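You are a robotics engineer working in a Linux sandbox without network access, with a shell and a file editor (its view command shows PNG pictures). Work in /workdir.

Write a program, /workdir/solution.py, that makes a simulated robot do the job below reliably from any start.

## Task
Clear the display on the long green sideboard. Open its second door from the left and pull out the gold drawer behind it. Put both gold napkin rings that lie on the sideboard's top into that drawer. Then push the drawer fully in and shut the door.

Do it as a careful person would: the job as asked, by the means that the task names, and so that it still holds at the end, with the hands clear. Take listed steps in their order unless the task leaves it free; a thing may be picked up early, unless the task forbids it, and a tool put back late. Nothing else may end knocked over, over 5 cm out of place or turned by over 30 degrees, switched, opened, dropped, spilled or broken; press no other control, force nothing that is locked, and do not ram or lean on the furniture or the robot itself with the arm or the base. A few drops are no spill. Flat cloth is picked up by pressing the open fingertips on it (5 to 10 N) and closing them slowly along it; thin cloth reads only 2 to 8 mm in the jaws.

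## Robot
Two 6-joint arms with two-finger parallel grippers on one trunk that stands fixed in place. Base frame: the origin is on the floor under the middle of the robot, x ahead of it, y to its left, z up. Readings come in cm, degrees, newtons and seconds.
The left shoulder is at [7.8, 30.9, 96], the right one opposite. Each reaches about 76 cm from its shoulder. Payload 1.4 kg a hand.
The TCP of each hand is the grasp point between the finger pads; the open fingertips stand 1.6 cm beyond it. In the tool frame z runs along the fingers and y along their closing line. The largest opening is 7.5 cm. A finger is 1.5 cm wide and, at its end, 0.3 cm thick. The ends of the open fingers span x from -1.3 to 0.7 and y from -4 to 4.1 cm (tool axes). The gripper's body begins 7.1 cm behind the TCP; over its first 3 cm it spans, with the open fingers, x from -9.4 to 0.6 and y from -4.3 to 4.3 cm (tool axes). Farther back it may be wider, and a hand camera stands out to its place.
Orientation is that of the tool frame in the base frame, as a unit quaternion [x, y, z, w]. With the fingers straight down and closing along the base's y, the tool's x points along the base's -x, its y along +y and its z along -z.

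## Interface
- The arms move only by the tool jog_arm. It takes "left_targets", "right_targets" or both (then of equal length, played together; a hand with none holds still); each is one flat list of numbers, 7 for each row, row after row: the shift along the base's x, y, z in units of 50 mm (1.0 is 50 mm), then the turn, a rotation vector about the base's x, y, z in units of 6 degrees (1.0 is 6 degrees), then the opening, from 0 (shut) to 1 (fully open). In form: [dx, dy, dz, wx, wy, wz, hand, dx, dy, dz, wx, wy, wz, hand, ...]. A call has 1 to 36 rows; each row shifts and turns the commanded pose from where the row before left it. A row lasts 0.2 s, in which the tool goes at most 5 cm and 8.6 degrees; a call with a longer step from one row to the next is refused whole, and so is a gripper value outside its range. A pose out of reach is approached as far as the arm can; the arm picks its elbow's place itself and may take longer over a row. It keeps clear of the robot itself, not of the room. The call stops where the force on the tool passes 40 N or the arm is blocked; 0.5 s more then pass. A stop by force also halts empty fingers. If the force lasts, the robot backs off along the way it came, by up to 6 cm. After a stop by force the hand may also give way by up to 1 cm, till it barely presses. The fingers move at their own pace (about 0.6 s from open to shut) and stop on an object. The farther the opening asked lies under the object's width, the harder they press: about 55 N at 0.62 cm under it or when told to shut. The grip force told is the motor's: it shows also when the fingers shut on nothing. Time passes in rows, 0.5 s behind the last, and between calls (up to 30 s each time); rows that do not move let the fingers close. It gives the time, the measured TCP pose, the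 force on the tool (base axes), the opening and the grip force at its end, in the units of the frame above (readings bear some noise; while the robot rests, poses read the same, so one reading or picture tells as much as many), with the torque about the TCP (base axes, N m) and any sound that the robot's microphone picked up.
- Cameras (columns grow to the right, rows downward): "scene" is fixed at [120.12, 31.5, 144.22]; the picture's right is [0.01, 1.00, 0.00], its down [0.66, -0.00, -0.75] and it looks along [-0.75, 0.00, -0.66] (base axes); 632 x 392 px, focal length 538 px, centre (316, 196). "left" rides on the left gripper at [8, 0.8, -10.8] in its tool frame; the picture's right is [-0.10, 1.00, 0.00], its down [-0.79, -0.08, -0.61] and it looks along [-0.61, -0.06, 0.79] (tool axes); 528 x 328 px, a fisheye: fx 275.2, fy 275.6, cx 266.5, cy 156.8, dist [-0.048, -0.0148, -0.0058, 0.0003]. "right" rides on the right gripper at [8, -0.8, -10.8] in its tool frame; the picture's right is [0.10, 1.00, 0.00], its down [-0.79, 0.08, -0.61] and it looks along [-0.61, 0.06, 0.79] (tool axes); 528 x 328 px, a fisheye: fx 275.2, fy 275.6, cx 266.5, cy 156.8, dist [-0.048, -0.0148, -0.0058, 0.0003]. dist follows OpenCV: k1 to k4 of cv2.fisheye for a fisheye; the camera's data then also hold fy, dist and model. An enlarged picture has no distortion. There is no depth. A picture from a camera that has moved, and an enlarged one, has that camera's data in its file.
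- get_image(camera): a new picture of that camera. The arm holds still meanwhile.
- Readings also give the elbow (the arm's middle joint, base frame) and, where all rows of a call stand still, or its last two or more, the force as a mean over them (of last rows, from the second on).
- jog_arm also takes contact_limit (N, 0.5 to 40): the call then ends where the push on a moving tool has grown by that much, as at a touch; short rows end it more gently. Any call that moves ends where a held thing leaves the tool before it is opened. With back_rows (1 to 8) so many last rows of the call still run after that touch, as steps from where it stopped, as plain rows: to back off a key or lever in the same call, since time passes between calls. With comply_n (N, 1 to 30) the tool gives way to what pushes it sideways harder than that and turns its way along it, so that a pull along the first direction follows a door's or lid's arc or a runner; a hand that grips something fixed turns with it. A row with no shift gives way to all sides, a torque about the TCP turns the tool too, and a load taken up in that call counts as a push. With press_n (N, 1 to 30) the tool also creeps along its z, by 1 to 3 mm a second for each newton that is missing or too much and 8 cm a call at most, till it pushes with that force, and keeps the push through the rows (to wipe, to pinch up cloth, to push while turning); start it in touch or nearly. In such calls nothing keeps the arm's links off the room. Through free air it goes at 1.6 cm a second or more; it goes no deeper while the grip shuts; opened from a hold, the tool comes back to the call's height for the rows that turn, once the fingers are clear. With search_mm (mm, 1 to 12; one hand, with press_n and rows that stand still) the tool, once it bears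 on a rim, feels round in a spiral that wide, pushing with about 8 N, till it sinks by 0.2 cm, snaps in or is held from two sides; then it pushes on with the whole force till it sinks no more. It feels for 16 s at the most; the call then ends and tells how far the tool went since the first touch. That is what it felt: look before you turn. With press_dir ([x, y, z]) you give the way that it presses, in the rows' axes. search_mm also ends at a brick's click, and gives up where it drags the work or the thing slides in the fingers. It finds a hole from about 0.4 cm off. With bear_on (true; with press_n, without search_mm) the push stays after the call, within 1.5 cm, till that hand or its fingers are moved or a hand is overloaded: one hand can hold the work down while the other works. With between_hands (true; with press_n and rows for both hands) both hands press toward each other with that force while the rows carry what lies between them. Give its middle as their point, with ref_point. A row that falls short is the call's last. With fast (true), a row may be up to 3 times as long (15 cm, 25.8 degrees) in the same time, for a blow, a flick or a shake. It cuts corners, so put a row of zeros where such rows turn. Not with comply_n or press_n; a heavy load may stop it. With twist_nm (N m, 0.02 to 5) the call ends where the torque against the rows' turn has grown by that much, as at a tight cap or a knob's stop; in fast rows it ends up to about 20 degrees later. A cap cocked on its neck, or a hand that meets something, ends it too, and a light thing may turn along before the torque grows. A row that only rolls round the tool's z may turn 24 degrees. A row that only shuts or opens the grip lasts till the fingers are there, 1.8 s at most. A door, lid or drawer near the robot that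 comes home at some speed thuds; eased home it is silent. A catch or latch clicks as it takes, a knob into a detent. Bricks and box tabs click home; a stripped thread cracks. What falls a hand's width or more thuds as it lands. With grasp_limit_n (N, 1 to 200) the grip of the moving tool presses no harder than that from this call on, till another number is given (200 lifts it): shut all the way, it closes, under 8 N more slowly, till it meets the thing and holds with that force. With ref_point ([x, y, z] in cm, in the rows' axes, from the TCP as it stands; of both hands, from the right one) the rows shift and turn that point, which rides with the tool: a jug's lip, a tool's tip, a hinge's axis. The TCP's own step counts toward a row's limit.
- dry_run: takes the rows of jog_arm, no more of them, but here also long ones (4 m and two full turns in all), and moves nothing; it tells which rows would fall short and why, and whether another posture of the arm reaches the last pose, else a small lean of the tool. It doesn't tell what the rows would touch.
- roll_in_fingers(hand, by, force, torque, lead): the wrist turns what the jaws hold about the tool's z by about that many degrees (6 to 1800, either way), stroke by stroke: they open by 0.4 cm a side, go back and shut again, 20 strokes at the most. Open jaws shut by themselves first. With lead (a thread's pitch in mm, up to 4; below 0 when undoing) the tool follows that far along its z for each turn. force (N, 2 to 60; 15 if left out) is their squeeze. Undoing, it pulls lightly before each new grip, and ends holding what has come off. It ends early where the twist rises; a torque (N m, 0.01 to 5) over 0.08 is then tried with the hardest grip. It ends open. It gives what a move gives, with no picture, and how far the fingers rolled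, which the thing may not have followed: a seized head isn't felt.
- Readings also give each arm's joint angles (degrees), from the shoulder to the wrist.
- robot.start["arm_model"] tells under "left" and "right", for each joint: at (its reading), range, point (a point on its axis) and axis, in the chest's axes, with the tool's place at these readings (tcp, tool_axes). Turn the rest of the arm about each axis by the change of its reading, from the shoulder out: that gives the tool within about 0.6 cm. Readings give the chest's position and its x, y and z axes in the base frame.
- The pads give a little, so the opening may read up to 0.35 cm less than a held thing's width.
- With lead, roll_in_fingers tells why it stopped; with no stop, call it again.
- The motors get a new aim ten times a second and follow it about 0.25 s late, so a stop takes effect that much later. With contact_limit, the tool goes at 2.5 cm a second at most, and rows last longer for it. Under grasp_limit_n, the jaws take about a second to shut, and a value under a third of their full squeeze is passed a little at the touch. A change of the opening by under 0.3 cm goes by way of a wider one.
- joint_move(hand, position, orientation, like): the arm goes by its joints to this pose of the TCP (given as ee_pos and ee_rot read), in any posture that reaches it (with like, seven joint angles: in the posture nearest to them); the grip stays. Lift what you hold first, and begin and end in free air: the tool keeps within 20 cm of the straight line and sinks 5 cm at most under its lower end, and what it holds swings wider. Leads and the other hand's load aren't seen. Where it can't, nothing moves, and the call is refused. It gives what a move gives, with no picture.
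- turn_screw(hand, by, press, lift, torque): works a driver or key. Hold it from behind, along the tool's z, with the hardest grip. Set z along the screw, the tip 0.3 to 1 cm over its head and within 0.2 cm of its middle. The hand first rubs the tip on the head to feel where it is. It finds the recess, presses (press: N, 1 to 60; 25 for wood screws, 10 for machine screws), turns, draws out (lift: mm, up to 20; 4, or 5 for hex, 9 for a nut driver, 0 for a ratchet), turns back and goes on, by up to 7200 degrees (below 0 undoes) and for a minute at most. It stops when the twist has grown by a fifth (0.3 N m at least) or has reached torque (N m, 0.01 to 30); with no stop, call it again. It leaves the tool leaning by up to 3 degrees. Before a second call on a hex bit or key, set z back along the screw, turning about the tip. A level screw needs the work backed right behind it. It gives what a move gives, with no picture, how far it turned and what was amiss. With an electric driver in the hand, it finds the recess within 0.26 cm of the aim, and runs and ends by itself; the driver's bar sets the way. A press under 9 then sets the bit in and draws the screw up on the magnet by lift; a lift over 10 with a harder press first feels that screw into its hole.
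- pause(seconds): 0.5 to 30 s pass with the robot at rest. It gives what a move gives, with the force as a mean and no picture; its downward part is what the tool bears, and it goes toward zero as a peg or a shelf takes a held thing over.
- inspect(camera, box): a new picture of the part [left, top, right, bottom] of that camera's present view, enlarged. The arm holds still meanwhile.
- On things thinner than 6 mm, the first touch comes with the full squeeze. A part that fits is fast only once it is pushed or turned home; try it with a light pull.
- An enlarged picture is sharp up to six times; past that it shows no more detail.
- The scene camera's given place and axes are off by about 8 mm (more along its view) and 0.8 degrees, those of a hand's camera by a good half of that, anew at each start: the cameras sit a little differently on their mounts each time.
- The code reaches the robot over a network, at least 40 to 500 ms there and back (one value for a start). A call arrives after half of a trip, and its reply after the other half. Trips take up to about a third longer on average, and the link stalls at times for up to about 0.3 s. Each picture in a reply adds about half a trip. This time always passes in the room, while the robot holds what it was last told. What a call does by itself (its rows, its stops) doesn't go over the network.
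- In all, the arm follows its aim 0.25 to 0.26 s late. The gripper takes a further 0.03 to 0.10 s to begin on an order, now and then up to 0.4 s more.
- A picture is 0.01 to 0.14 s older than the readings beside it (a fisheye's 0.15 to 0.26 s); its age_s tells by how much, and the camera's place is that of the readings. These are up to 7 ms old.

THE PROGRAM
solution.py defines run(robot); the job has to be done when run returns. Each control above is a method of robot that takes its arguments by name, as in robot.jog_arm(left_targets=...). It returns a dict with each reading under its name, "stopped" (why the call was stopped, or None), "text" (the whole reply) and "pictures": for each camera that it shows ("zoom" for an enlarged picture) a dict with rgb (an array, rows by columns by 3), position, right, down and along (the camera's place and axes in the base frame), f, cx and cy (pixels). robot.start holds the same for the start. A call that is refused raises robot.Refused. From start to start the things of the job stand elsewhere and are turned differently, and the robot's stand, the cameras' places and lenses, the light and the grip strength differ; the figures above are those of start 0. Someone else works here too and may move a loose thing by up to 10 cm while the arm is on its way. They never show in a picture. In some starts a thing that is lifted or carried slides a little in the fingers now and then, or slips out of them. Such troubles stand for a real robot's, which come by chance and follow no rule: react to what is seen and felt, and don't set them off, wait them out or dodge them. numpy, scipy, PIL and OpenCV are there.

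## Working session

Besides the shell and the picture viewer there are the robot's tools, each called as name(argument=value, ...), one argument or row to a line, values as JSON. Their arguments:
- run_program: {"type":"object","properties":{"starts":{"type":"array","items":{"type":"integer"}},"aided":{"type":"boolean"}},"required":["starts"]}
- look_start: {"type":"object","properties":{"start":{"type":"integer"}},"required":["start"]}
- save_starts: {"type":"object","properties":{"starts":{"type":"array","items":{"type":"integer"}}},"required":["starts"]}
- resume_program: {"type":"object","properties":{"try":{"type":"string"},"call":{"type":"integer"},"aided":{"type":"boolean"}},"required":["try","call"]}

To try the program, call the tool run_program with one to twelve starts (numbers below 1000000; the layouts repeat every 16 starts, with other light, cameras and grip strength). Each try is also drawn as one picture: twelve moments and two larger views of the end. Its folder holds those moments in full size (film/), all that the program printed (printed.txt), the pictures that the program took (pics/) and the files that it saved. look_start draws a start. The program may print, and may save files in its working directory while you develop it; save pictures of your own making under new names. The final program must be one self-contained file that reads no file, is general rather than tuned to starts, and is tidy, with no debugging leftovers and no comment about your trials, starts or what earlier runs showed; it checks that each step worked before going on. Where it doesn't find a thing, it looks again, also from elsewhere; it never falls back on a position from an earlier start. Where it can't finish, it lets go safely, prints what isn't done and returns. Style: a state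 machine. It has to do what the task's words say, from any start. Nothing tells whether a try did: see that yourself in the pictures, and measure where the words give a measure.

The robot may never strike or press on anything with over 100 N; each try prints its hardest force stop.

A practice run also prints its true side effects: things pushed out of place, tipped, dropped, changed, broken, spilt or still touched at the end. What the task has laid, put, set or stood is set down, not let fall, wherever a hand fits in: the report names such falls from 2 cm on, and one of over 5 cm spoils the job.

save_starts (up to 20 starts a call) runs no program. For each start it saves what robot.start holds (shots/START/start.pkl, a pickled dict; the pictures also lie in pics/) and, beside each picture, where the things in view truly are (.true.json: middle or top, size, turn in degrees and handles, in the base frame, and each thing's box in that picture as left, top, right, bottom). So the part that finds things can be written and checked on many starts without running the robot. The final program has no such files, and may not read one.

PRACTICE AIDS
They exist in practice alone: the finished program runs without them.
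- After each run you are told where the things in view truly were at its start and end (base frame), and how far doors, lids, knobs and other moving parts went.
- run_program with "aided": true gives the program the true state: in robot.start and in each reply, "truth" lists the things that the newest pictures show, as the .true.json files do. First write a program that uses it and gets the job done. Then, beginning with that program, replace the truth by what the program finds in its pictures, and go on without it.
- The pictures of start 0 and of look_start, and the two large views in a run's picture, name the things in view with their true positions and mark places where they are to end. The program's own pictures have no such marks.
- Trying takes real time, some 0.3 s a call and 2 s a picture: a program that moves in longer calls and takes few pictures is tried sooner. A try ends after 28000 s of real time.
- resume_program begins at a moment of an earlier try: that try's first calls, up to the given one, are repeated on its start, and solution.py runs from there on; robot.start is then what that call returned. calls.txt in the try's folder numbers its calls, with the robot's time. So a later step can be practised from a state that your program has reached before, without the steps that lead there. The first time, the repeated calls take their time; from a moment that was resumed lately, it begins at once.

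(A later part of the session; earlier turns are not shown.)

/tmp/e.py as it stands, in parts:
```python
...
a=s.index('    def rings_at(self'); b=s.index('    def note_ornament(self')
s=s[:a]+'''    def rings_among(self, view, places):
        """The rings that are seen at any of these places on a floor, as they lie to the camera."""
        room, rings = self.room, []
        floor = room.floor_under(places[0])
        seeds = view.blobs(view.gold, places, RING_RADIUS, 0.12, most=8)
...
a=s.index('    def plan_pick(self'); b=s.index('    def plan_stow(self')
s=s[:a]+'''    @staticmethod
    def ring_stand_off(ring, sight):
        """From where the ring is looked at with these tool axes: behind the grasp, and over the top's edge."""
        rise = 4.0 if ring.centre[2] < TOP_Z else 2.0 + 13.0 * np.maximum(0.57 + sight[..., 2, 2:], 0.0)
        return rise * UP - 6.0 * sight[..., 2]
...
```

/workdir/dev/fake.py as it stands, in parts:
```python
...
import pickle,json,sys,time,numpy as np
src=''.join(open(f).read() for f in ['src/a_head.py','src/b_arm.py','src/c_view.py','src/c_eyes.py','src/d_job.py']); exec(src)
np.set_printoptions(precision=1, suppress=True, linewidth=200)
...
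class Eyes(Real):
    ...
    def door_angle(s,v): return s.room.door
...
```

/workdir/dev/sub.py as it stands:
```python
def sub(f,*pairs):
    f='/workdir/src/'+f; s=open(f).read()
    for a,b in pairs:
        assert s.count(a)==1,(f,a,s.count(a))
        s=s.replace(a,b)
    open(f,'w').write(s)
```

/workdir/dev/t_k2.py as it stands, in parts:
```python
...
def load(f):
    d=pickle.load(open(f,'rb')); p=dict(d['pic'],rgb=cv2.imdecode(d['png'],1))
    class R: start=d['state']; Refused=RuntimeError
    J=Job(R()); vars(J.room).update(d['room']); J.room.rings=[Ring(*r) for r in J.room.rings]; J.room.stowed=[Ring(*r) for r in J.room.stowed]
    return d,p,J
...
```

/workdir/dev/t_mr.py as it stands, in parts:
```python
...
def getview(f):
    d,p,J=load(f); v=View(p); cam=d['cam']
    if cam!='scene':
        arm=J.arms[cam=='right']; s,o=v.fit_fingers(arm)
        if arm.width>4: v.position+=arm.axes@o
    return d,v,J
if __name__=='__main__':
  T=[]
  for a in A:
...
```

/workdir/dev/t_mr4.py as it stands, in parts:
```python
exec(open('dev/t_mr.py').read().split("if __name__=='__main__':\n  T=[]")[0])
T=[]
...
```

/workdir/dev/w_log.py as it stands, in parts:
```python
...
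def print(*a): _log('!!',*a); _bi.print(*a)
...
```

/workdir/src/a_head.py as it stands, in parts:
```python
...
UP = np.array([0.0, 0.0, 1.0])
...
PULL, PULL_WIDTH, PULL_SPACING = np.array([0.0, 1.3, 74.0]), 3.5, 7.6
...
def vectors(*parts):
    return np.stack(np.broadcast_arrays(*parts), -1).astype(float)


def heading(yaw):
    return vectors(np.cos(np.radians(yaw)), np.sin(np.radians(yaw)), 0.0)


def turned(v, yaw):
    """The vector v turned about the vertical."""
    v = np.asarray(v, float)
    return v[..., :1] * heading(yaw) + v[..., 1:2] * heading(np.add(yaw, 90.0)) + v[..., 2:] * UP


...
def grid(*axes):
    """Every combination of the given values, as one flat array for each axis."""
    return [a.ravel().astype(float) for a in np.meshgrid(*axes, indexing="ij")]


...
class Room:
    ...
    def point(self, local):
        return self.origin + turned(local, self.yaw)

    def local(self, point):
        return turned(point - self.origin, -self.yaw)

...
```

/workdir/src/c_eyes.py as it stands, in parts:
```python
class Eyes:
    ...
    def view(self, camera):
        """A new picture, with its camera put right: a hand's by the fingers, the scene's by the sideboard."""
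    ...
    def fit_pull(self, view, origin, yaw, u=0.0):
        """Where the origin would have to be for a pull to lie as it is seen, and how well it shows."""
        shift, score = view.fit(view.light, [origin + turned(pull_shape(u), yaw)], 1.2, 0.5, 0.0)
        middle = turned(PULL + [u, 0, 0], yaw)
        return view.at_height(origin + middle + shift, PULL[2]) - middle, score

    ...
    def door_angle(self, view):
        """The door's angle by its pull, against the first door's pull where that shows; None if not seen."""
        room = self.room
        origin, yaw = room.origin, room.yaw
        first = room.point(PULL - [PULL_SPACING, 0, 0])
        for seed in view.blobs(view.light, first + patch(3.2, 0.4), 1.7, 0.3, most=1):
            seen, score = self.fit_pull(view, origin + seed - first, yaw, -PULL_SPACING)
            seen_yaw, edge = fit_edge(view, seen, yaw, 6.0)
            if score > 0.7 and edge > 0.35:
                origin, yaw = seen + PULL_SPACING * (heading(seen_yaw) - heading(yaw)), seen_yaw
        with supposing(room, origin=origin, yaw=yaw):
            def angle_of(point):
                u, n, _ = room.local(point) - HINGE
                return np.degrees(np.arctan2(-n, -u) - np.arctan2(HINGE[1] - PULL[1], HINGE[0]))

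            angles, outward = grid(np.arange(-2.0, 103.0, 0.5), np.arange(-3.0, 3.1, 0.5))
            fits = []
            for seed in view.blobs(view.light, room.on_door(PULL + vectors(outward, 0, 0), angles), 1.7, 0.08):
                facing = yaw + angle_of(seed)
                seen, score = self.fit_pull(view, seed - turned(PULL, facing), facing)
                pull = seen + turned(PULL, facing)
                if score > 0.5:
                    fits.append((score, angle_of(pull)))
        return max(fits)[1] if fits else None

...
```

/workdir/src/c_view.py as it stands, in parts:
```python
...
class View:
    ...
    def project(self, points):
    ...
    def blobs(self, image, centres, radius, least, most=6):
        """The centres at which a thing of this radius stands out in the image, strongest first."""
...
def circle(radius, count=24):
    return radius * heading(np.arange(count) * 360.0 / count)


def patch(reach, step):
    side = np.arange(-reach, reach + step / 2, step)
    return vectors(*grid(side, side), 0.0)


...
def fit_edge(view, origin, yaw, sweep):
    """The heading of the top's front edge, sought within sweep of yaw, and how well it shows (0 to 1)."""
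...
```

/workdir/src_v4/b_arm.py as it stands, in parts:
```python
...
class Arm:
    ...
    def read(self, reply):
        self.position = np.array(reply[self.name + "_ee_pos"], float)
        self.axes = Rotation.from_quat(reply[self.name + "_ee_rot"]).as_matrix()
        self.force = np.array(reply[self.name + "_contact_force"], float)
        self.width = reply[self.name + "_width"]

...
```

```bash
cd /workdir; c(){ sed -E 's/[()]//g; s/ +/ /g; s/\[ /[/g; s/ \]/]/g; s/orn \[[^a-zA-Z]*\] //' | cut -c1-$1; }; cat runs/035_start2/printed.txt; tail -3 runs/035_start2/calls.txt; awk '/== push_drawer/{p=1} p' runs/035_start2/log.txt | c 150 | head -60; echo; echo ===26; awk '/== shut_door/{p=1} p' runs/035_start26/log.txt | grep -v "  #" | c 150 | head -40
```

```text
pick_ring: the ring is not seen where it lay
pick_ring: the ring is not seen where it lay
stow_ring: FORCED drop
stow_ring: FORCED drop
The job is done.
203 417.9 s pause
204 418.2 s get_image
205 424.3 s jog_arm
== push_drawer #172
 #173 320s l n=10 [-13.6 -3.1 97.] lag [0.5 0.3 0.1] F [4. 3. 2.] w 7.5 t2 e101 
 #174 326s r n=21 [27. -25.6 70.] lag [0.3 0.2 0.3] F [2. 1. 3.] w 0.0 t55 e132 
 #175 327s r n=5 [26.8 -22.6 67.3] lag [0.1 0.1 0.6] F [0. -1. 3.] w 0.0 t56 e123 
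 #176 329s r n=1 [26.7 -22.9 66.5] lag [0.1 -0. 0.2] F [0. -2. 6.] w 0.0 t55 e122 
 #177 336s r n=34 [26.8 0.2 65.8] lag [0.3 -0.5 -0.2] F [-0. -6. 5.] w 0.0 t64 e61 
 #178 343s r n=29 [26.8 4. 65.6] lag [0.3 -0.7 -0.8] F [-0. -7. 6.] w 0.0 t73 e47 
 #179 345s r n=8 [26.9 4.1 65.2] lag [0. 0. 0.] F [1. 3. -1.] w 0.0 t72 e46 ['stopped in row 4 right hand: the force on the tool changed']
 #180 347s r n=20 [26.9 4.1 65.3] lag [0. 0. 0.] F [2. 2. -1.] w 0.0 t73 e46 ['stopped in row 5 right hand: the force on the tool changed']
 #181 349s r n=6 [26.5 -2.4 64.3] lag [-0.4 -0.5 -1.] F [-1. 5. -4.] w 0.0 t72 e70 
 end push_drawer cpu 0.9 door 90.0 drawer 0.7 true [86.8, 25.05]
== check_drawer_in #181
 #182 351s r n=3 [21.2 -3.4 69.8] lag [0. -0.4 -0.7] F [1. 4. -7.] w 4.44 t80 e84 
 #183 353s r n=4 [21.2 -0.1 70.7] lag [0. -0.1 0.8] F [1. -5. 6.] w 4.44 t81 e76 
 #184 354s r n=1 [21.2 0.1 70.1] lag [0.1 0. 0.9] F [-0. -4. 3.] w 4.44 t81 e74 
 -- measure_knob #186 [21.19 4. 69.27] 
 #187 357s r n=3 [21. -3.3 68.9] lag [-0.1 -0.4 -0.8] F [0. 4. -5.] w 4.44 t80 e83 
 end check_drawer_in cpu 1.1 door 90.0 drawer 0.2 true [86.8, 25.05]
== shut_door #187
 #188 368s r n=18 [52.9 -38.6 78.1] lag [-0.4 -0. -0.4] F [-1. 0. -1.] w 0.0 t15 e80 
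 #189 369s r n=1 [53. -38.7 78.4] lag [-0.7 -0.2 -0.5] F [-4. -1. -2.] w 0.0 t15 e79 
 #190 372s r n=13 [53.9 -38.3 73.8] lag [0.2 0.2 0.8] F [1. 0. 2.] w 0.0 t17 e80 
 #191 373s r n=2 [53.4 -38.5 72.6] lag [0.2 0.2 0.7] F [1. 1. 3.] w 0.0 t17 e82 
 #192 379s r n=24 [39.4 -39. 71.7] lag [0. -0.5 -0.1] F [3. 3. -4.] w 0.0 t5 e102 
 #193 384s r n=17 [27. -34.8 72.4] lag [-0.1 -0.4 -0.] F [0. 1. -2.] w 0.0 t5 e111 
 #194 388s r n=19 [20.7 -23.7 72.9] lag [0.1 -0.4 0.4] F [-0. -4. 2.] w 0.0 t16 e97 
 #195 395s r n=28 [8.9 -14.3 72.8] lag [0.1 0.1 0.5] F [0. -2. 2.] w 0.0 t36 e92 
 #196 398s r n=14 [6.1 -4.4 72.2] lag [0.1 -0.1 0.5] F [1. -5. 3.] w 0.0 t61 e83 ['heard: click']
 #197 404s r n=25 [5.5 -0.9 72.2] lag [-0.1 -0. 0.6] F [2. -6. 4.] w 0.0 t67 e75 
 #198 407s r n=8 [5.6 -0.5 71.6] lag [0. -0.7 -0.1] F [3. -21. 13.] w 0.0 t65 e72 
 #199 408s r n=6 [5.5 -0.6 71.4] lag [0. 0. 0.] F [1. -0. 0.] w 0.0 t64 e72 ['stopped in row 3 right hand: the force on the tool changed']
 #200 411s r n=20 [5.5 -0.6 71.] lag [0. 0. 0.] F [1. 1. 0.] w 0.0 t62 e70 ['stopped in row 10 right hand: the force on the tool change']
 #201 413s r n=8 [5.7 -2.9 77.5] lag [0.2 0.3 -0.5] F [-1. 4. -2.] w 0.0 t63 e82 
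 end shut_door cpu 6.0 door 0.0 drawer 0.2 true [86.8, 25.05]
== check_door_shut #201
 #202 417s r n=8 [2.6 -7.5 88.8] lag [0.3 0.1 0.8] F [2. -3. -0.] w 7.47 t31 e43 
 -- door_angle #204 0.06933350197240654 [86.8, 25.05]
 end check_door_shut cpu 0.8 door 0.1 drawer 0.2 true [86.8, 25.05]
 #205 424s r n=25 [35.8 -65.3 97.1] lag [0.4 0.2 0.2] F [3. 1. 2.] w 7.47 t3 e101 
!! The job is done.

===26
== shut_door #204
 end shut_door cpu 2.4 door 0.0 drawer 0.0 true [-0.0, -0.0]
== check_door_shut #219
 -- door_angle #222 2.711770244645946 [-0.0, -0.0]
 end check_door_shut cpu 1.0 door 2.7 drawer 0.0 true [-0.0, -0.0]
== shut_door #222
 end shut_door cpu 1.2 door 0.0 drawer 0.0 true [-0.0, -0.0]
== check_door_shut #234
 -- door_angle #237 2.6762431819098538 [-0.0, -0.0]
 end check_door_shut cpu 0.9 door 2.7 drawer 0.0 true [-0.0, -0.0]
== shut_door #237
 end shut_door cpu 1.3 door 0.0 drawer 0.0 true [-0.0, -0.0]
== check_door_shut #248
 -- door_angle #251 2.661694605830171 [-0.0, -0.0]
 end check_door_shut cpu 0.8 door 2.7 drawer 0.0 true [-0.0, -0.0]
== shut_door #251
 end shut_door cpu 1.0 door 0.0 drawer 0.0 true [-0.0, -0.0]
== check_door_shut #262
 -- door_angle #265 2.6907737689255313 [-0.0, -0.0]
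 end check_door_shut cpu 0.8 door 2.7 drawer 0.0 true [-0.0, -0.0]
== shut_door #265
 end shut_door cpu 1.1 door 0.0 drawer 0.0 true [-0.0, -0.0]
== check_door_shut #276
 -- door_angle #279 2.712115332219855 [-0.0, -0.0]
 end check_door_shut cpu 1.6 door 2.7 drawer 0.0 true [-0.0, -0.0]
== shut_door #279
 end shut_door cpu 1.6 door 0.0 drawer 0.0 true [-0.0, -0.0]
== check_door_shut #291
 -- door_angle #294 2.6460369007976823 [-0.0, -0.0]
 end check_door_shut cpu 1.6 door 2.6 drawer 0.0 true [-0.0, -0.0]
!! Not done: shut the door
```

View /workdir/runs/035_start2/film.png

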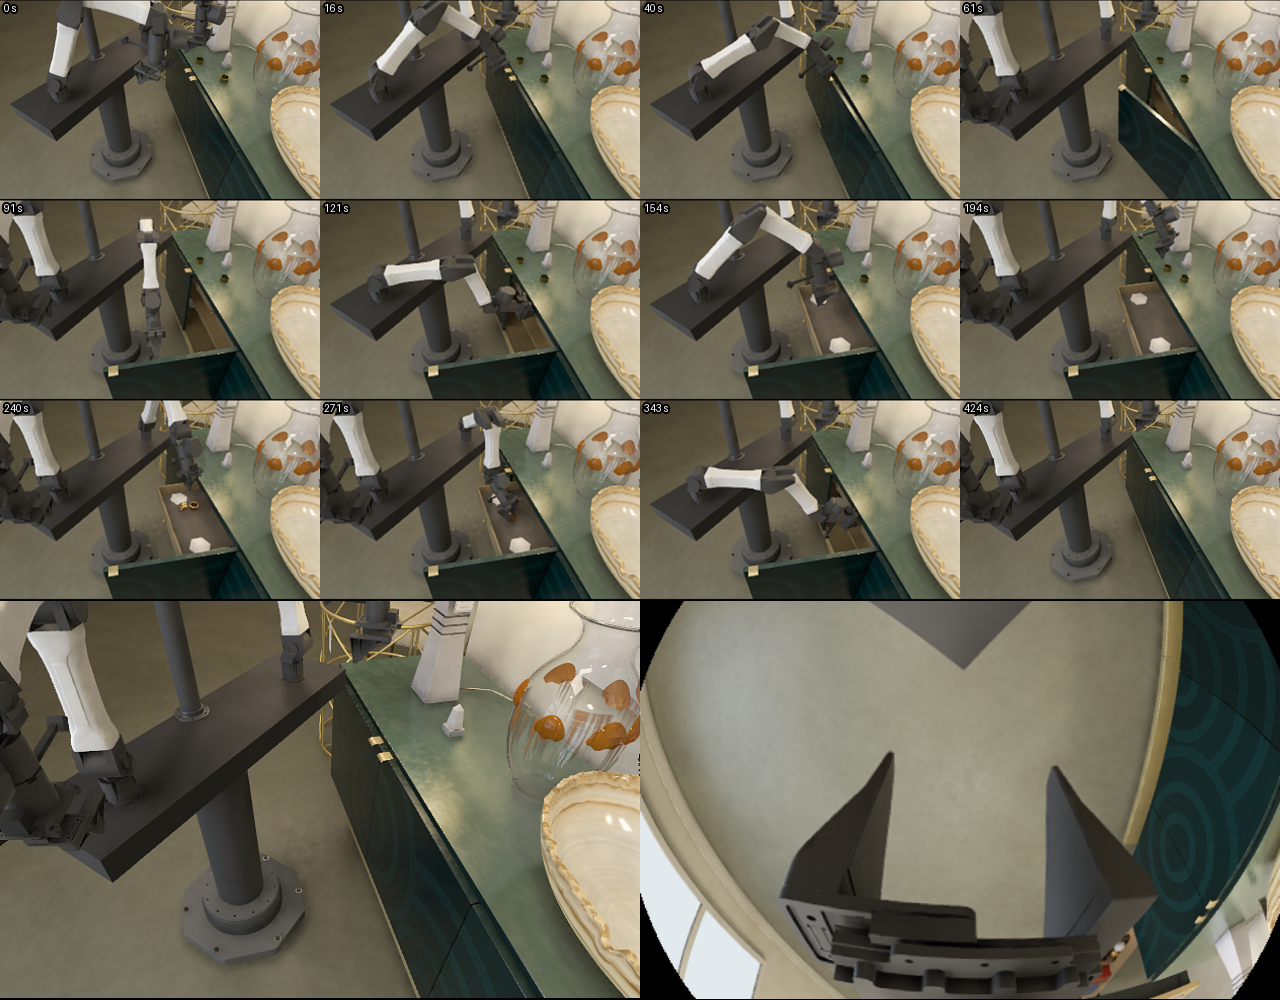

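```bash
cd /workdir; python3 - <<'E'
import glob,pickle
for f in sorted(glob.glob('runs/035_start2/v*.pkl')):
    d=pickle.load(open(f,'rb')); t=d['truth']
    print(f.split('/v')[1][:3],d['cam'][0],'None' if t is None else len(t),end='; ')
E
echo; cat > /tmp/t.py <<'E'
exec(open('dev/t_mr.py').read().split("if __name__=='__main__':\n  T=[]")[0])
d,v,J=getview(glob.glob('runs/035_start26/v222_*.pkl')[0]); room=J.room
first=room.point(PULL-[PULL_SPACING,0,0])
for seed in v.blobs(v.light,first+patch(3.2,0.4),1.7,0.3,most=2):
    seen,score=J.eyes.fit_pull(v,room.origin+seed-first,room.yaw,-PULL_SPACING); print(room.local(seed),room.local(seen),score,fit_edge(v,seen,room.yaw,6.0))
print(J.eyes.door_angle(v))
im=cv2.imdecode(d['png'],1)[...,::-1].copy()
for q in v.project(np.array([first,room.point(PULL)])): cv2.circle(im,tuple(q.astype(int)),3,(255,0,255),-1)
cv2.imwrite('v/a.png',im)
E
python3 /tmp/t.py
```

```text
002 s 7; 006 s 6; 009 r 6; 012 r 7; 017 r 7; 030 r 8; 044 r 7; 047 r 13; 051 r 13; 058 r 13; 072 r 9; 076 r 11; 078 r 11; 082 l 12; 085 l 11; 087 l 11; 090 l 11; 094 l 12; 096 l 12; 099 l 11; 103 l 12; 111 l 9; 114 l 12; 117 l 13; 126 l 9; 128 s 9; 131 l 8; 134 l 9; 138 l 8; 148 l 9; 150 l 9; 153 l 9; 156 l 9; 160 l 9; 170 l 9; 172 l 9; 186 r 0; 204 r 0; 
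[-4.4 -1.9 74. ] [ 4.33 -3.29  0.  ] 0.6878213 (np.float64(278.8888888888889), np.float64(0.37086044311523436))
2.853081322071725
```

View /workdir/v/a.png

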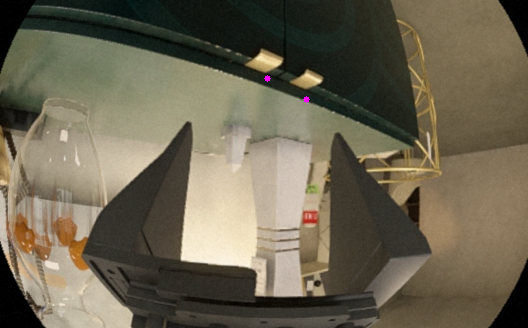

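```bash
cd /workdir; cat > dev/t_door.py <<'E'
exec(open('dev/t_mr.py').read().split("if __name__=='__main__':\n  T=[]")[0])
F=sorted(glob.glob('runs/02[3-9]*/v*_check_door_*.pkl')+glob.glob('runs/03*/v*_check_door_*.pkl')); E=[]
for f in F:
    d,v,J=getview(f); t=[x['now'] for x in d['truth'] or [] if x['name']=='second sideboard door']
    if not t: continue
    a=J.eyes.door_angle(v); E.append((f[5:-20],t[0],np.nan if a is None else a-t[0]))
e=np.array([x[2] for x in E]); t=np.array([x[1] for x in E])
for m in (t<2,t>=2): print(m.sum(),'none',np.isnan(e[m]).sum(),'sd %.2f'%np.nanstd(e[m]),np.sort(np.nan_to_num(abs(e[m])))[::-1][:9])
E
python3 dev/t_door.py; cat > /tmp/e.py <<'E'
exec(open('dev/sub.py').read())
sub('c_eyes.py',
('''        for seed in view.blobs(view.light, first + patch(3.2, 0.4), 1.7, 0.3, most=1):
''','''        seeds = view.blobs(view.light, first + vectors(*grid(np.arange(-3.2, 3.3, 0.4), np.arange(-5, 5.1, 0.4)), 0.0)
                           @ np.array([heading(yaw), heading(yaw + 90), UP]), 1.7, 0.3, most=2)
        for seed in seeds:
'''),
('''                origin, yaw = seen + PULL_SPACING * (heading(seen_yaw) - heading(yaw)), seen_yaw
''','''                origin, yaw = seen + PULL_SPACING * (heading(seen_yaw) - heading(yaw)), seen_yaw
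                break
'''))
sub('c_eyes.py',
('''        seeds = view.blobs(view.light, first + vectors(*grid(np.arange(-3.2, 3.3, 0.4), np.arange(-5, 5.1, 0.4)), 0.0)
                           @ np.array([heading(yaw), heading(yaw + 90), UP]), 1.7, 0.3, most=2)
        for seed in seeds:
''','''        for seed in view.blobs(view.light, first + turned(patch(5.0, 0.4) * [0.6, 1, 1], yaw), 1.7, 0.3, most=2):
'''))
E
python3 /tmp/e.py; python3 dev/t_door.py
```

```text
37 none 0 sd 1.10 [2.85 2.84 2.78 2.77 2.76 2.76 2.71 0.66 0.41]
89 none 18 sd 2.45 [5.84 5.73 5.13 5.09 4.55 4.48 4.47 4.47 4.46]
37 none 0 sd 1.10 [2.85 2.84 2.78 2.77 2.76 2.76 2.71 0.66 0.41]
89 none 18 sd 2.45 [5.84 5.73 5.13 5.09 4.55 4.48 4.47 4.47 4.44]
```

```bash
cd /workdir; f(){ awk '/== forced/{p=1} /== push_drawer/{if(p) exit} p' $1/log.txt | grep -E "^ --|^!!|== stow|== forced" | sed -E 's/[()]//g; s/ +/ /g; s/\[ /[/g; s/ \]/]/g; s/orn \[[^a-zA-Z]*\] //; s/co \[[^a-zA-Z]*\] //; s/, /,/g; s/.flat.//g' | cut -c1-130; }; for s in 1 8 2; do echo "### $s"; f runs/035_start$s | tail -n +5; done
```

```text
### 1
 -- ring #91 [17.9 12.5 77.2] [0. 0. 1.] TRUE [[18.2,12.7,77.2],[12.8,0.2,65.2]]
 -- ring #95 [17.9 12.4 77.2] [0. 0. 1.] TRUE [[18.2,12.7,77.2],[12.8,0.2,65.2]]
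== forced drop
!! stow_ring: FORCED drop
 -- survey #103 [[],[]] TRUE [[19.7,-5.8,65.2],[12.8,0.2,65.2]]
 -- survey #105 [[],[[12.9,-0.2,65.2],,[19.8,-6.4,65.2],]] TRUE [[19.7,-5.8,65.2],[12.8,0.2,65.2]]
 -- ring #108 [19.5 -5.6 64.9] [0. 0. 1.] TRUE [[19.7,-5.8,65.2],[12.8,0.2,65.2]]
 -- ring #111 [19.5 -5.7 65.1] [0. 0. 1.] TRUE [[19.7,-5.8,65.2],[12.8,0.2,65.2]]
 -- ring #115 [19.7 -5.7 65.1] [0. 0. 1.] TRUE [[19.7,-5.8,65.2],[12.8,0.2,65.2]]
== stow_ring #117
 -- survey #125 [[],[[20.1,-7.1,65.2],,[12.8,-0.2,65.7],]] TRUE [[20.3,-6.8,65.2],[12.8,0.2,65.2]]
 -- survey #127 [[],[[20.1,-7.2,65.3],,[12.8,-0.2,65.7],]] TRUE [[20.3,-6.8,65.2],[12.8,0.2,65.2]]
 -- ring #130 [12.6 -0.4 65.3] [0. 0. 1.] TRUE [[20.3,-6.8,65.2],[12.8,0.2,65.2]]
 -- ring #133 [12.6 -0.3 65.1] [0. 0. 1.] TRUE [[20.3,-6.8,65.2],[12.8,0.2,65.2]]
== stow_ring #137
 -- survey #145 [[],[[26.9,-5.2,65.1],]] TRUE [[20.3,-6.8,65.2],[27.1,-4.9,65.2]]
 -- survey #147 [[],[[26.9,-5.2,65.1],]] TRUE [[20.3,-6.8,65.2],[27.1,-4.9,65.2]]
 -- survey #149 [[],[[20.5,-7.4,65.2],,[27.6,-5.7,65.2],]] TRUE [[20.3,-6.8,65.2],[27.1,-4.9,65.2]]
### 8
 -- ring #88 [-5. 15.7 78.4] [0. 0. 1.] TRUE [[15.8,-3.7,65.2],[-4.6,15.6,77.2]]
 -- ring #91 [-5.1 15.6 78.2] [0. 0. 1.] TRUE [[15.8,-3.7,65.2],[-4.6,15.6,77.2]]
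== forced drop
!! stow_ring: FORCED drop
 -- survey #99 [[],[]] TRUE [[15.8,-3.7,65.2],[20.9,-10. ,65.2]]
 -- survey #101 [[],[[16.2,-4. ,65.2],,[21.2,-10.4,65.2],]] TRUE [[15.8,-3.7,65.2],[20.9,-10. ,65.2]]
 -- ring #104 [21.8 -10.6 65.7] [0. 0. 1.] TRUE [[15.8,-3.7,65.2],[20.9,-10. ,65.2]]
 -- ring #107 [21.5 -10.4 65.6] [0. 0. 1.] TRUE [[15.8,-3.7,65.2],[20.9,-10. ,65.2]]
== stow_ring #110
 -- survey #118 [[],[[25.8,-8.2,65.6],,[17.3,-3.3,65.3],]] TRUE [[15.8,-3.7,65.2],[24.5,-8.2,65.2]]
 -- survey #120 [[],[[25.8,-8.2,65.7],,[17.3,-3.3,65.3],]] TRUE [[15.8,-3.7,65.2],[24.5,-8.2,65.2]]
 -- ring #123 [15.8 -3.7 66.6] [0. 0. 1.] TRUE [[15.8,-3.7,65.2],[24.5,-8.2,65.2]]
 -- ring #126 [15.8 -3.7 66.6] [0. 0. 1.] TRUE [[15.8,-3.7,65.2],[24.5,-8.2,65.2]]
 -- ring #129 [15.6 -3.8 66.4] [0. 0. 1.] TRUE [[15.8,-3.7,65.2],[24.5,-8.2,65.2]]
== stow_ring #131
 -- survey #140 [[],[[25.5,-8. ,65.5],,[21.1,-3.5,65.5],]] TRUE [[19.9,-3.9,65.2],[24.5,-8.2,65.2]]
 -- survey #142 [[],[[25.5,-8. ,65.5],,[21. ,-3.6,65.6],]] TRUE [[19.9,-3.9,65.2],[24.5,-8.2,65.2]]
### 2
 -- ring #117 [10.4 14.5 77.2] [0. 0. 1.] TRUE [[10.6,14.7,77.2],[15. ,-2.3,65.2]]
== forced drop
!! stow_ring: FORCED drop
 -- survey #126 [[],[]] TRUE [[14.5,-8. ,66.1],[15. ,-2.3,65.2]]
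 -- survey #128 [[],[[13.1,-1.7,65.2],,[11.5,-6.8,65.2],]] TRUE [[14.5,-8. ,66.1],[15. ,-2.3,65.2]]
 -- ring #131 [14.1 -8.6 66.3] [0.7 0.7 0.] TRUE [[14.5,-8. ,66.1],[15. ,-2.3,65.2]]
 -- ring #134 [14.4 -8.6 66.5] [0.7 0.7 0.] TRUE [[14.5,-8. ,66.1],[15. ,-2.3,65.2]]
 -- ring #138 [14.4 -8.5 66.5] [0.7 0.7 0.] TRUE [[14.5,-8. ,66.1],[15. ,-2.3,65.2]]
== stow_ring #140
 -- survey #148 [[],[[21.2,-8. ,65.3],]] TRUE [[21.6,-7.5,65.2],[15. ,-2.3,65.2]]
 -- survey #150 [[],[[21.2,-8. ,65.3],]] TRUE [[21.6,-7.5,65.2],[15. ,-2.3,65.2]]
 -- ring #153 [14.8 -2.9 64.9] [0. 0. 1.] TRUE [[21.6,-7.5,65.2],[15. ,-2.3,65.2]]
 -- ring #156 [14.8 -2.9 64.9] [0. 0. 1.] TRUE [[21.6,-7.5,65.2],[15. ,-2.3,65.2]]
 -- ring #160 [14.7 -2.6 64.8] [0. 0. 1.] TRUE [[21.6,-7.5,65.2],[15. ,-2.3,65.2]]
== stow_ring #162
 -- survey #170 [[],[[17.,-6.,65.],,[21.9,-8. ,64.6],]] TRUE [[21.6,-7.5,65.2],[17.2,-5.6,65.2]]
 -- survey #172 [[],[[17.,-6.,65.],,[21.8,-8.1,64.6],]] TRUE [[21.6,-7.5,65.2],[17.2,-5.6,65.2]]
```

```bash
cd /workdir; f(){ awk '/== forced/{p=1} /== push_drawer/{if(p) exit} p' $1/log.txt | grep -E "^ --|^!!|== stow|== forced" | sed -E 's/[()]//g; s/ +/ /g; s/\[ /[/g; s/ \]/]/g; s/orn \[[^a-zA-Z]*\] //; s/co \[[^a-zA-Z]*\] //; s/, /,/g; s/.flat.//g' | cut -c1-130; }; for r in 034_start3 035_start9 035_start26; do echo "### $r"; f runs/$r | grep -E "TRUE|^==|^!!" | sed 's/.*TRUE//' | uniq; done; echo; f runs/035_start751021 | tail -n +5 | head -24; grep -B6 "44 N" runs/035_start9/log.txt | head -8 | sed -E 's/ +/ /g' | cut -c1-130; grep -B4 "fell short" runs/035_start26/log.txt | sed -E 's/ +/ /g' | cut -c1-220 | head -12
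```

```text
### 034_start3
== forced drop
!! stow_ring: FORCED drop
 [[17. ,14.7,77.2],[18.1,-5.5,65.2]]
== forced drop
!! stow_ring: FORCED drop
 [[18.5,-4.8,67.7],[18.1,-5.5,65.2]]
== stow_ring #124
 [[20.7,-8. ,66.4],[18.2,-5.4,65.2]]
== stow_ring #145
 [[21.9,-8.6,66.1],[16.6,-11. ,65.2]]
== stow_ring #168
 [[23.5,-6.4,66.1],[16.6,-11. ,65.2]]
== stow_ring #188
 [[24.4,-7.6,65.2],[16.6,-10.7,65.2]]
### 035_start9
== forced drop
!! stow_ring: FORCED drop
 [[18.3,-7.3,65.2],[-3. ,20.9,77.2]]
== forced drop
!! stow_ring: FORCED drop
 [[18.3,-7.3,65.2],[14. ,-0.5,65.2]]
== stow_ring #117
 [[20.8,-6.6,65.2],[14. ,-0.5,65.2]]
!! pick_ring: the left arm was stopped stopped in row 3 left hand: the force on the tool passed its limit at 44 N the readings are
 [[20.8,-6.2,65.2],[14.2,-0.2,65.2]]
== stow_ring #149
 [[20.8,-6.2,65.2],[16.1,-12.1,65.2]]
### 035_start26
== forced drop
!! stow_ring: FORCED drop
 [[18.3,-6.9,66.1],[-7.4,15. ,77.2]]
== forced drop
!! stow_ring: FORCED drop
 [[18.3,-6.9,66.1],[12.3,-3.6,65.2]]
!! pick_ring: the ring is not seen where it lay
 [[18.3,-7. ,66.1],[12.3,-3.8,65.2]]
!! pick_ring: the right arm was stopped fell short
 [[18.3,-8.2,66.1],[12.3,-5. ,65.2]]
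!! pick_ring: the right arm was stopped fell short
 [[18.4,-8.4,66.1],[12.3,-5. ,65.2]]
== stow_ring #152
 [[18.4,-8.4,66.1],[26.7,-10. ,65.2]]
== stow_ring #179
 [[18.7,-6.6,66.1],[26.7,-10. ,65.2]]

 -- ring #89 [21.6 15.6 77.] [0. 0. 1.] TRUE [[21.8,15.4,77.2],[21.4,-4.8,65.2]]
== forced drop
!! stow_ring: FORCED drop
 -- survey #98 [[],[]] TRUE [[29.8,-12. ,66.1],[20.7,-4.5,65.2]]
 -- survey #100 [[],[[20.6,-5.2,65.2],,[28.5,-11.4,65.2],]] TRUE [[29.8,-12. ,66.1],[20.7,-4.5,65.2]]
 -- ring #103 [20.8 -4.4 64.8] [0. 0. 1.] TRUE [[29.8,-12. ,66.1],[20.7,-4.5,65.2]]
 -- measure_ring #106 raised 
!! pick_ring: the ring is not seen where it lay
 -- survey #108 [[],[[33. ,-14.3,63.],]] TRUE [[29.8,-12. ,66.1],[20.7,-4.5,65.2]]
 -- ring #111 [20.7 -4.7 65.] [0. 0. 1.] TRUE [[29.8,-12. ,66.1],[20.7,-4.5,65.2]]
 -- ring #115 [20.5 -4.5 65.1] [0. 0. 1.] TRUE [[29.8,-12. ,66.1],[20.7,-4.5,65.2]]
== stow_ring #117
 -- survey #125 [[],[[20.7,-5.4,64.8],,[28.2,-12.1,67.8],'SIDE -284']] TRUE [[29.8,-12. ,66.1],[20.9,-5.2,65.2]]
 -- survey #127 [[],[[20.7,-5.4,64.9],,[28.2,-12.1,67.8],'SIDE -284']] TRUE [[29.8,-12. ,66.1],[20.9,-5.2,65.2]]
 -- measure_ring #131 raised 
!! pick_ring: the ring is not seen where it lay
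 -- survey #133 [[],[[20.7,-4.2,66.7],]] TRUE [[29.8,-12. ,66.1],[20.9,-5.2,65.2]]
 -- survey #135 [[],[[28.4,-11.4,65.2],]] TRUE [[29.8,-12. ,66.1],[20.9,-5.2,65.2]]
 -- ring #139 [31.3 -12.4 65.1] [0.8 0.6 0.] TRUE [[29.8,-12. ,66.1],[20.9,-5.2,65.2]]
 -- measure_ring #143 raised 
!! pick_ring: the ring is not seen where it lay
 -- survey #145 [[],[[20.8,-4.1,66.5],]] TRUE [[29.8,-12. ,66.1],[20.9,-5.2,65.2]]
 -- survey #147 [[],[]] TRUE [[29.8,-12. ,66.1],[20.9,-5.2,65.2]]
 -- survey #150 [[],[[20.8,-6.1,65.2],,[28.5,-11.4,65.2],]] TRUE [[29.8,-12. ,66.1],[20.9,-5.2,65.2]]
 #128 199s l n=10 [10.9 -5.2 74.1] lag [ 0.2 -0.2 0. ] F [ 0. -2. 4.] w 6.8 t48 e124 
 -- ring #130 [13.1 -0.8 64.7] [0. 0. 1.] orn [([-13., 23.])] TRUE [([20.8, -6.6, 65.2]), ([14. , -0.5, 65.2])]
 #131 202s l n=5 [11.8 -3. 69. ] lag [ 0. -0.2 -0.1] F [-2. -0. 4.] w 6.8 t48 e120 
 -- ring #133 [13.4 -0.8 64.5] [0. 0. 1.] orn [([-13., 23.])] TRUE [([20.8, -6.6, 65.2]), ([14. , -0.5, 65.2])]
 #134 205s l n=9 [12.5 -3.8 68. ] lag [0. 0. 0.] F [-1. 1. 4.] w 6.8 t44 e118 ['stopped in row 6 (left hand): the force on the too
 #135 206s l n=3 [13.4 -4.3 66.5] lag [ 0.3 -2.9 0.9] F [-12. -5. 29.] w 6.8 t39 e116 
 #136 207s l n=3 [13.2 -4.7 65.6] lag [0. 0. 0.] F [ 1. -1. 0.] w 6.8 t35 e115 ['stopped in row 3 (left hand): the force on the to
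 end pick_ring cpu 2.1 door 88.0 drawer 24.4 true [89.3, 23.6]
 -- ring #134 [13.1 -3.7 64.2] [0. 0. 1.] orn [([-10., 23.])] TRUE [([18.3, -7. , 66.1]), ([12.3, -3.8, 65.2])]
 #135 214s r n=8 [14.1 -3.1 68.1] lag [1. 0.8 3.3] F [ 6. -4. 15.] w 6.8 t43 e21 
 #136 215s r n=3 [14.1 -2.3 68.3] lag [0. 0. 0.] F [ 9. -5. 21.] w 6.8 t44 e18 
 end pick_ring cpu 1.6 door 90.9 drawer 24.7 true [89.9, 21.74]
!! pick_ring: the right arm was stopped (fell short)
--
 end find_rings cpu 0.4 door 90.9 drawer 24.7 true [89.9, 24.97]
== pick_ring #139
 #140 221s r n=6 [ 18.2 -14. 69.1] lag [0. 0. 0.] F [1. 0. 0.] w 6.8 t37 e72 
 end pick_ring cpu 1.2 door 90.9 drawer 24.7 true [89.9, 24.97]
!! pick_ring: the right arm was stopped (fell short)
```

```bash
cd /workdir; cat > /tmp/t.py <<'E'
exec(open('dev/t_mr.py').read().split("if __name__=='__main__':\n  T=[]")[0])
d,v,J=getview(glob.glob('runs/035_start26/v222_*.pkl')[0]); room=J.room
first=room.point(PULL-[PULL_SPACING,0,0])
for seed in v.blobs(v.light,first+turned(patch(5.0, 0.4) * [0.6, 1, 1], room.yaw),1.7,0.1,most=3):
    seen,score=J.eyes.fit_pull(v,room.origin+seed-first,room.yaw,-PULL_SPACING); print(room.local(seed),room.local(seen),score,fit_edge(v,seen,room.yaw,6.0),room.yaw)
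print(room.local(v.position))
E
python3 /tmp/t.py; for r in runs/02[2-9]* runs/03[0-5]*; do [ -f $r/log.txt ] && s=${r##*start} && echo -n "$((s%16)):$(awk '/== check_door_shut/{p=1} p' $r/log.txt | grep -m1 -B1 door_angle | tr '\n' ' ' | sed -E 's/.* (t[0-9]+) .*door_angle #[0-9]+ (-?[0-9]+\.[0-9]).*/\1,\2/') "; done
```

```text
[-4.6 -2.5 74. ] [ 4.33 -3.29  0.  ] 0.6786644 (np.float64(278.8888888888889), np.float64(0.3712391662597656)) 270.0
[-8.92 -3.3  74.  ] [-2.08 -4.94  0.  ] 0.1733123 (np.float64(276.8611111111111), np.float64(0.2567847216570819)) 270.0
[ 19.61 -20.89  91.1 ]
10:t40,-0.1 2:t30,-0.0 9:t0,0.3 10:t40,-0.1 10: 2:t30,-0.0 10:t40,-0.1 10:t39,0.0 10:t40,2.5 10:t38,-0.0 10: 10: 0:t10,-0.7 1:t10,-0.0 2:t1,90.0 4:t23,-0.0 5:t9,0.0 6:t10,0.0 8:t10,0.0 9:t1,0.1 12:t10,0.0 13:t10,0.3 14:t0,0.0 15:t32,-0.0 11:t1,-0.0 14:t1,0.0 10:t38,-0.1 10:t39,-0.1 13:t10,0.0 10:t39,-0.1 3:t21,-0.0 13:t10,0.0 9:  #265 416s l n=5 [-0.2  0.3 90.2] lag [ 0.7 -0.5 -0.6] F [ 2. -0. -2.] w 7.5 t1 e94   -- door_angle #267 None [87.9, 0.03]  1:t9,-0.0 2:t31,0.0 10:t39,2.7 13:t10,0.0 8:t10,0.0 9:  #194 340s l n=5 [-0.5  0.8 90.5] lag [ 0.4 -0.  -0.2] F [ 2. -0. -1.] w 7.5 t1 e95   -- door_angle #196 None [85.9, -0.0]  
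```

```bash
cd /workdir; c(){ sed -E 's/[()]//g; s/ +/ /g; s/\[ /[/g; s/ \]/]/g; s/orn \[[^a-zA-Z]*\] //' | cut -c1-$1; }; awk '/== shut_door/{p=1} p' runs/035_start9/log.txt | c 110 | head -34; echo; awk '/== shut_door/{p=1} p' runs/027_start*9/log.txt 2>/dev/null | c 110 | head -0; for r in runs/027_*; do s=${r##*start}; [ $((s%16)) = 9 ] && grep "end check_door_open" $r/log.txt | tail -1 && awk '/== shut_door/{p=1} p' $r/log.txt | c 110 | head -7; done
```

```text
== shut_door #176
 #177 289s l n=16 [49.2 -21.9 81.4] lag [0.3 0.1 0.9] F [-16. 1. 4.] w 0.0 t74 e28 
 #178 290s l n=1 [49.1 -21.9 81.2] lag [0.6 0.1 1.5] F [-2. 0. 2.] w 0.0 t74 e29 
 #179 291s l n=1 [48.8 -21.8 80.2] lag [0.5 0.3 1.1] F [6. -1. -1.] w 0.0 t74 e30 
 #180 294s l n=13 [48.6 -22. 73.7] lag [0.4 0.1 0.6] F [-5. 1. 4.] w 0.0 t73 e20 
 #181 295s l n=1 [48.6 -21.9 73.6] lag [0.2 0.2 -0.1] F [7. -3. -3.] w 0.0 t73 e21 
 #182 301s l n=27 [36.6 -37.3 72.1] lag [0.3 0.6 -1.] F [6. -2. -3.] w 0.0 t47 e36 
 #183 308s l n=35 [24.6 -32. 72.4] lag [0.2 0.7 -0.6] F [1. 0. -1.] w 0.0 t16 e45 
 #184 314s l n=23 [14.7 -23.8 72.8] lag [0.1 0.3 -0.3] F [7. -3. -3.] w 0.0 t6 e78 
 #185 318s l n=17 [8.3 -12.7 72.8] lag [0.1 0.4 -0.1] F [2. -0. -3.] w 0.0 t6 e103 
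 #186 321s l n=12 [5.8 -4.1 72.7] lag [0. 0.1 -0.1] F [2. -1. -3.] w 0.0 t6 e106 
 #187 325s l n=21 [5.7 -1.3 73.] lag [0.3 0.1 0.3] F [-3. -2. 1.] w 0.0 t7 e105 
 #188 328s l n=8 [5.8 -0.3 73.1] lag [0.4 0.1 0.5] F [-2. -2. 1.] w 0.0 t7 e104 
 #189 329s l n=6 [5.8 0.6 73.1] lag [0.4 0.2 0.4] F [-2. -2. 1.] w 0.0 t8 e103 
 #190 331s l n=6 [5.8 1. 73.1] lag [0.4 -0.2 0.5] F [-3. -4. 2.] w 0.0 t7 e102 
 #191 333s l n=6 [5.7 1. 73.2] lag [0.3 -1. 0.6] F [-3. -6. 3.] w 0.0 t6 e101 
 #192 335s l n=6 [5.7 1.1 73.3] lag [0.3 -1.8 0.7] F [-2. -7. 4.] w 0.0 t6 e100 
 #193 337s l n=10 [5.3 -1.5 80.1] lag [0. 0. -0.3] F [-1. 2. -4.] w 0.0 t6 e102 
 end shut_door cpu 3.3 door 0.0 drawer 0.0 true [85.9, -0.0]
== check_door_shut #193
 #194 340s l n=5 [-0.5 0.8 90.5] lag [0.4 -0. -0.2] F [2. -0. -1.] w 7.5 t1 e95 
 -- door_angle #196 None [85.9, -0.0]
 #197 342s l n=2 [-0.1 -2.8 90.8] lag [0.6 0.4 0.1] F [2. 1. 0.] w 7.5 t2 e99 
 -- door_angle #199 None [85.9, -0.0]
 #200 345s l n=6 [4. -18. 91.] lag [0.3 0.3 0.2] F [-5. 1. -2.] w 7.5 t2 e93 
 -- door_angle #202 None [85.9, -0.0]
 #203 348s l n=5 [10.8 -29.5 90.7] lag [0.1 0.4 0.4] F [-6. 4. -1.] w 7.5 t12 e76 
 -- door_angle #205 80.68520287263946 [85.9, -0.0]
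 end check_door_shut cpu 1.2 door 80.7 drawer 0.0 true [85.9, -0.0]
== shut_door #205
 #206 353s l n=12 [46.8 -21.9 81.1] lag [0.1 0.2 0.5] F [-11. 0. 3.] w 0.0 t67 e37 
 #207 354s l n=1 [46.9 -21.9 80.7] lag [0.3 0.3 0.6] F [-8. 2. 3.] w 0.0 t68 e36 
 #208 357s l n=13 [46.9 -21.9 74.8] lag [0.3 0.3 0.6] F [-8. 1. 4.] w 0.0 t68 e32 
 #209 364s l n=31 [32.7 -36.2 72.6] lag [0.1 0.5 -0.9] F [2. -1. -2.] w 0.0 t36 e38 

   end check_door_open cpu 0.9 door 87.7 drawer 0.0 true [87.9, 0.0]
== shut_door #127
 #129 252s l n=41 [48.6 -22.4 81.7] lag [0.1 -0.4 1.1] F [-0. -0. 1.] w 0.0 t67 e24 
 #130 253s l n=1 [48.4 -22.2 80.9] lag [0.1 -0.7 1.3] F [1. -1. 1.] w 0.0 t67 e25 
 #131 256s l n=13 [48.3 -22.1 74.2] lag [0. -0.5 0.6] F [-2. 0. 2.] w 0.0 t66 e16 
 #132 262s l n=27 [37.9 -37. 73.7] lag [1.5 0.3 0.9] F [13. -3. -4.] w 0.0 t48 e35 
 #133 268s l n=27 [27.5 -28.9 71.] lag [-0.3 -0.6 -0.6] F [-2. 1. -0.] w 0.0 t25 e56 
 #134 274s l n=27 [14.5 -23.9 72.2] lag [-0.4 -0.4 -0.5] F [5. -1. -3.] w 0.0 t4 e77 
```

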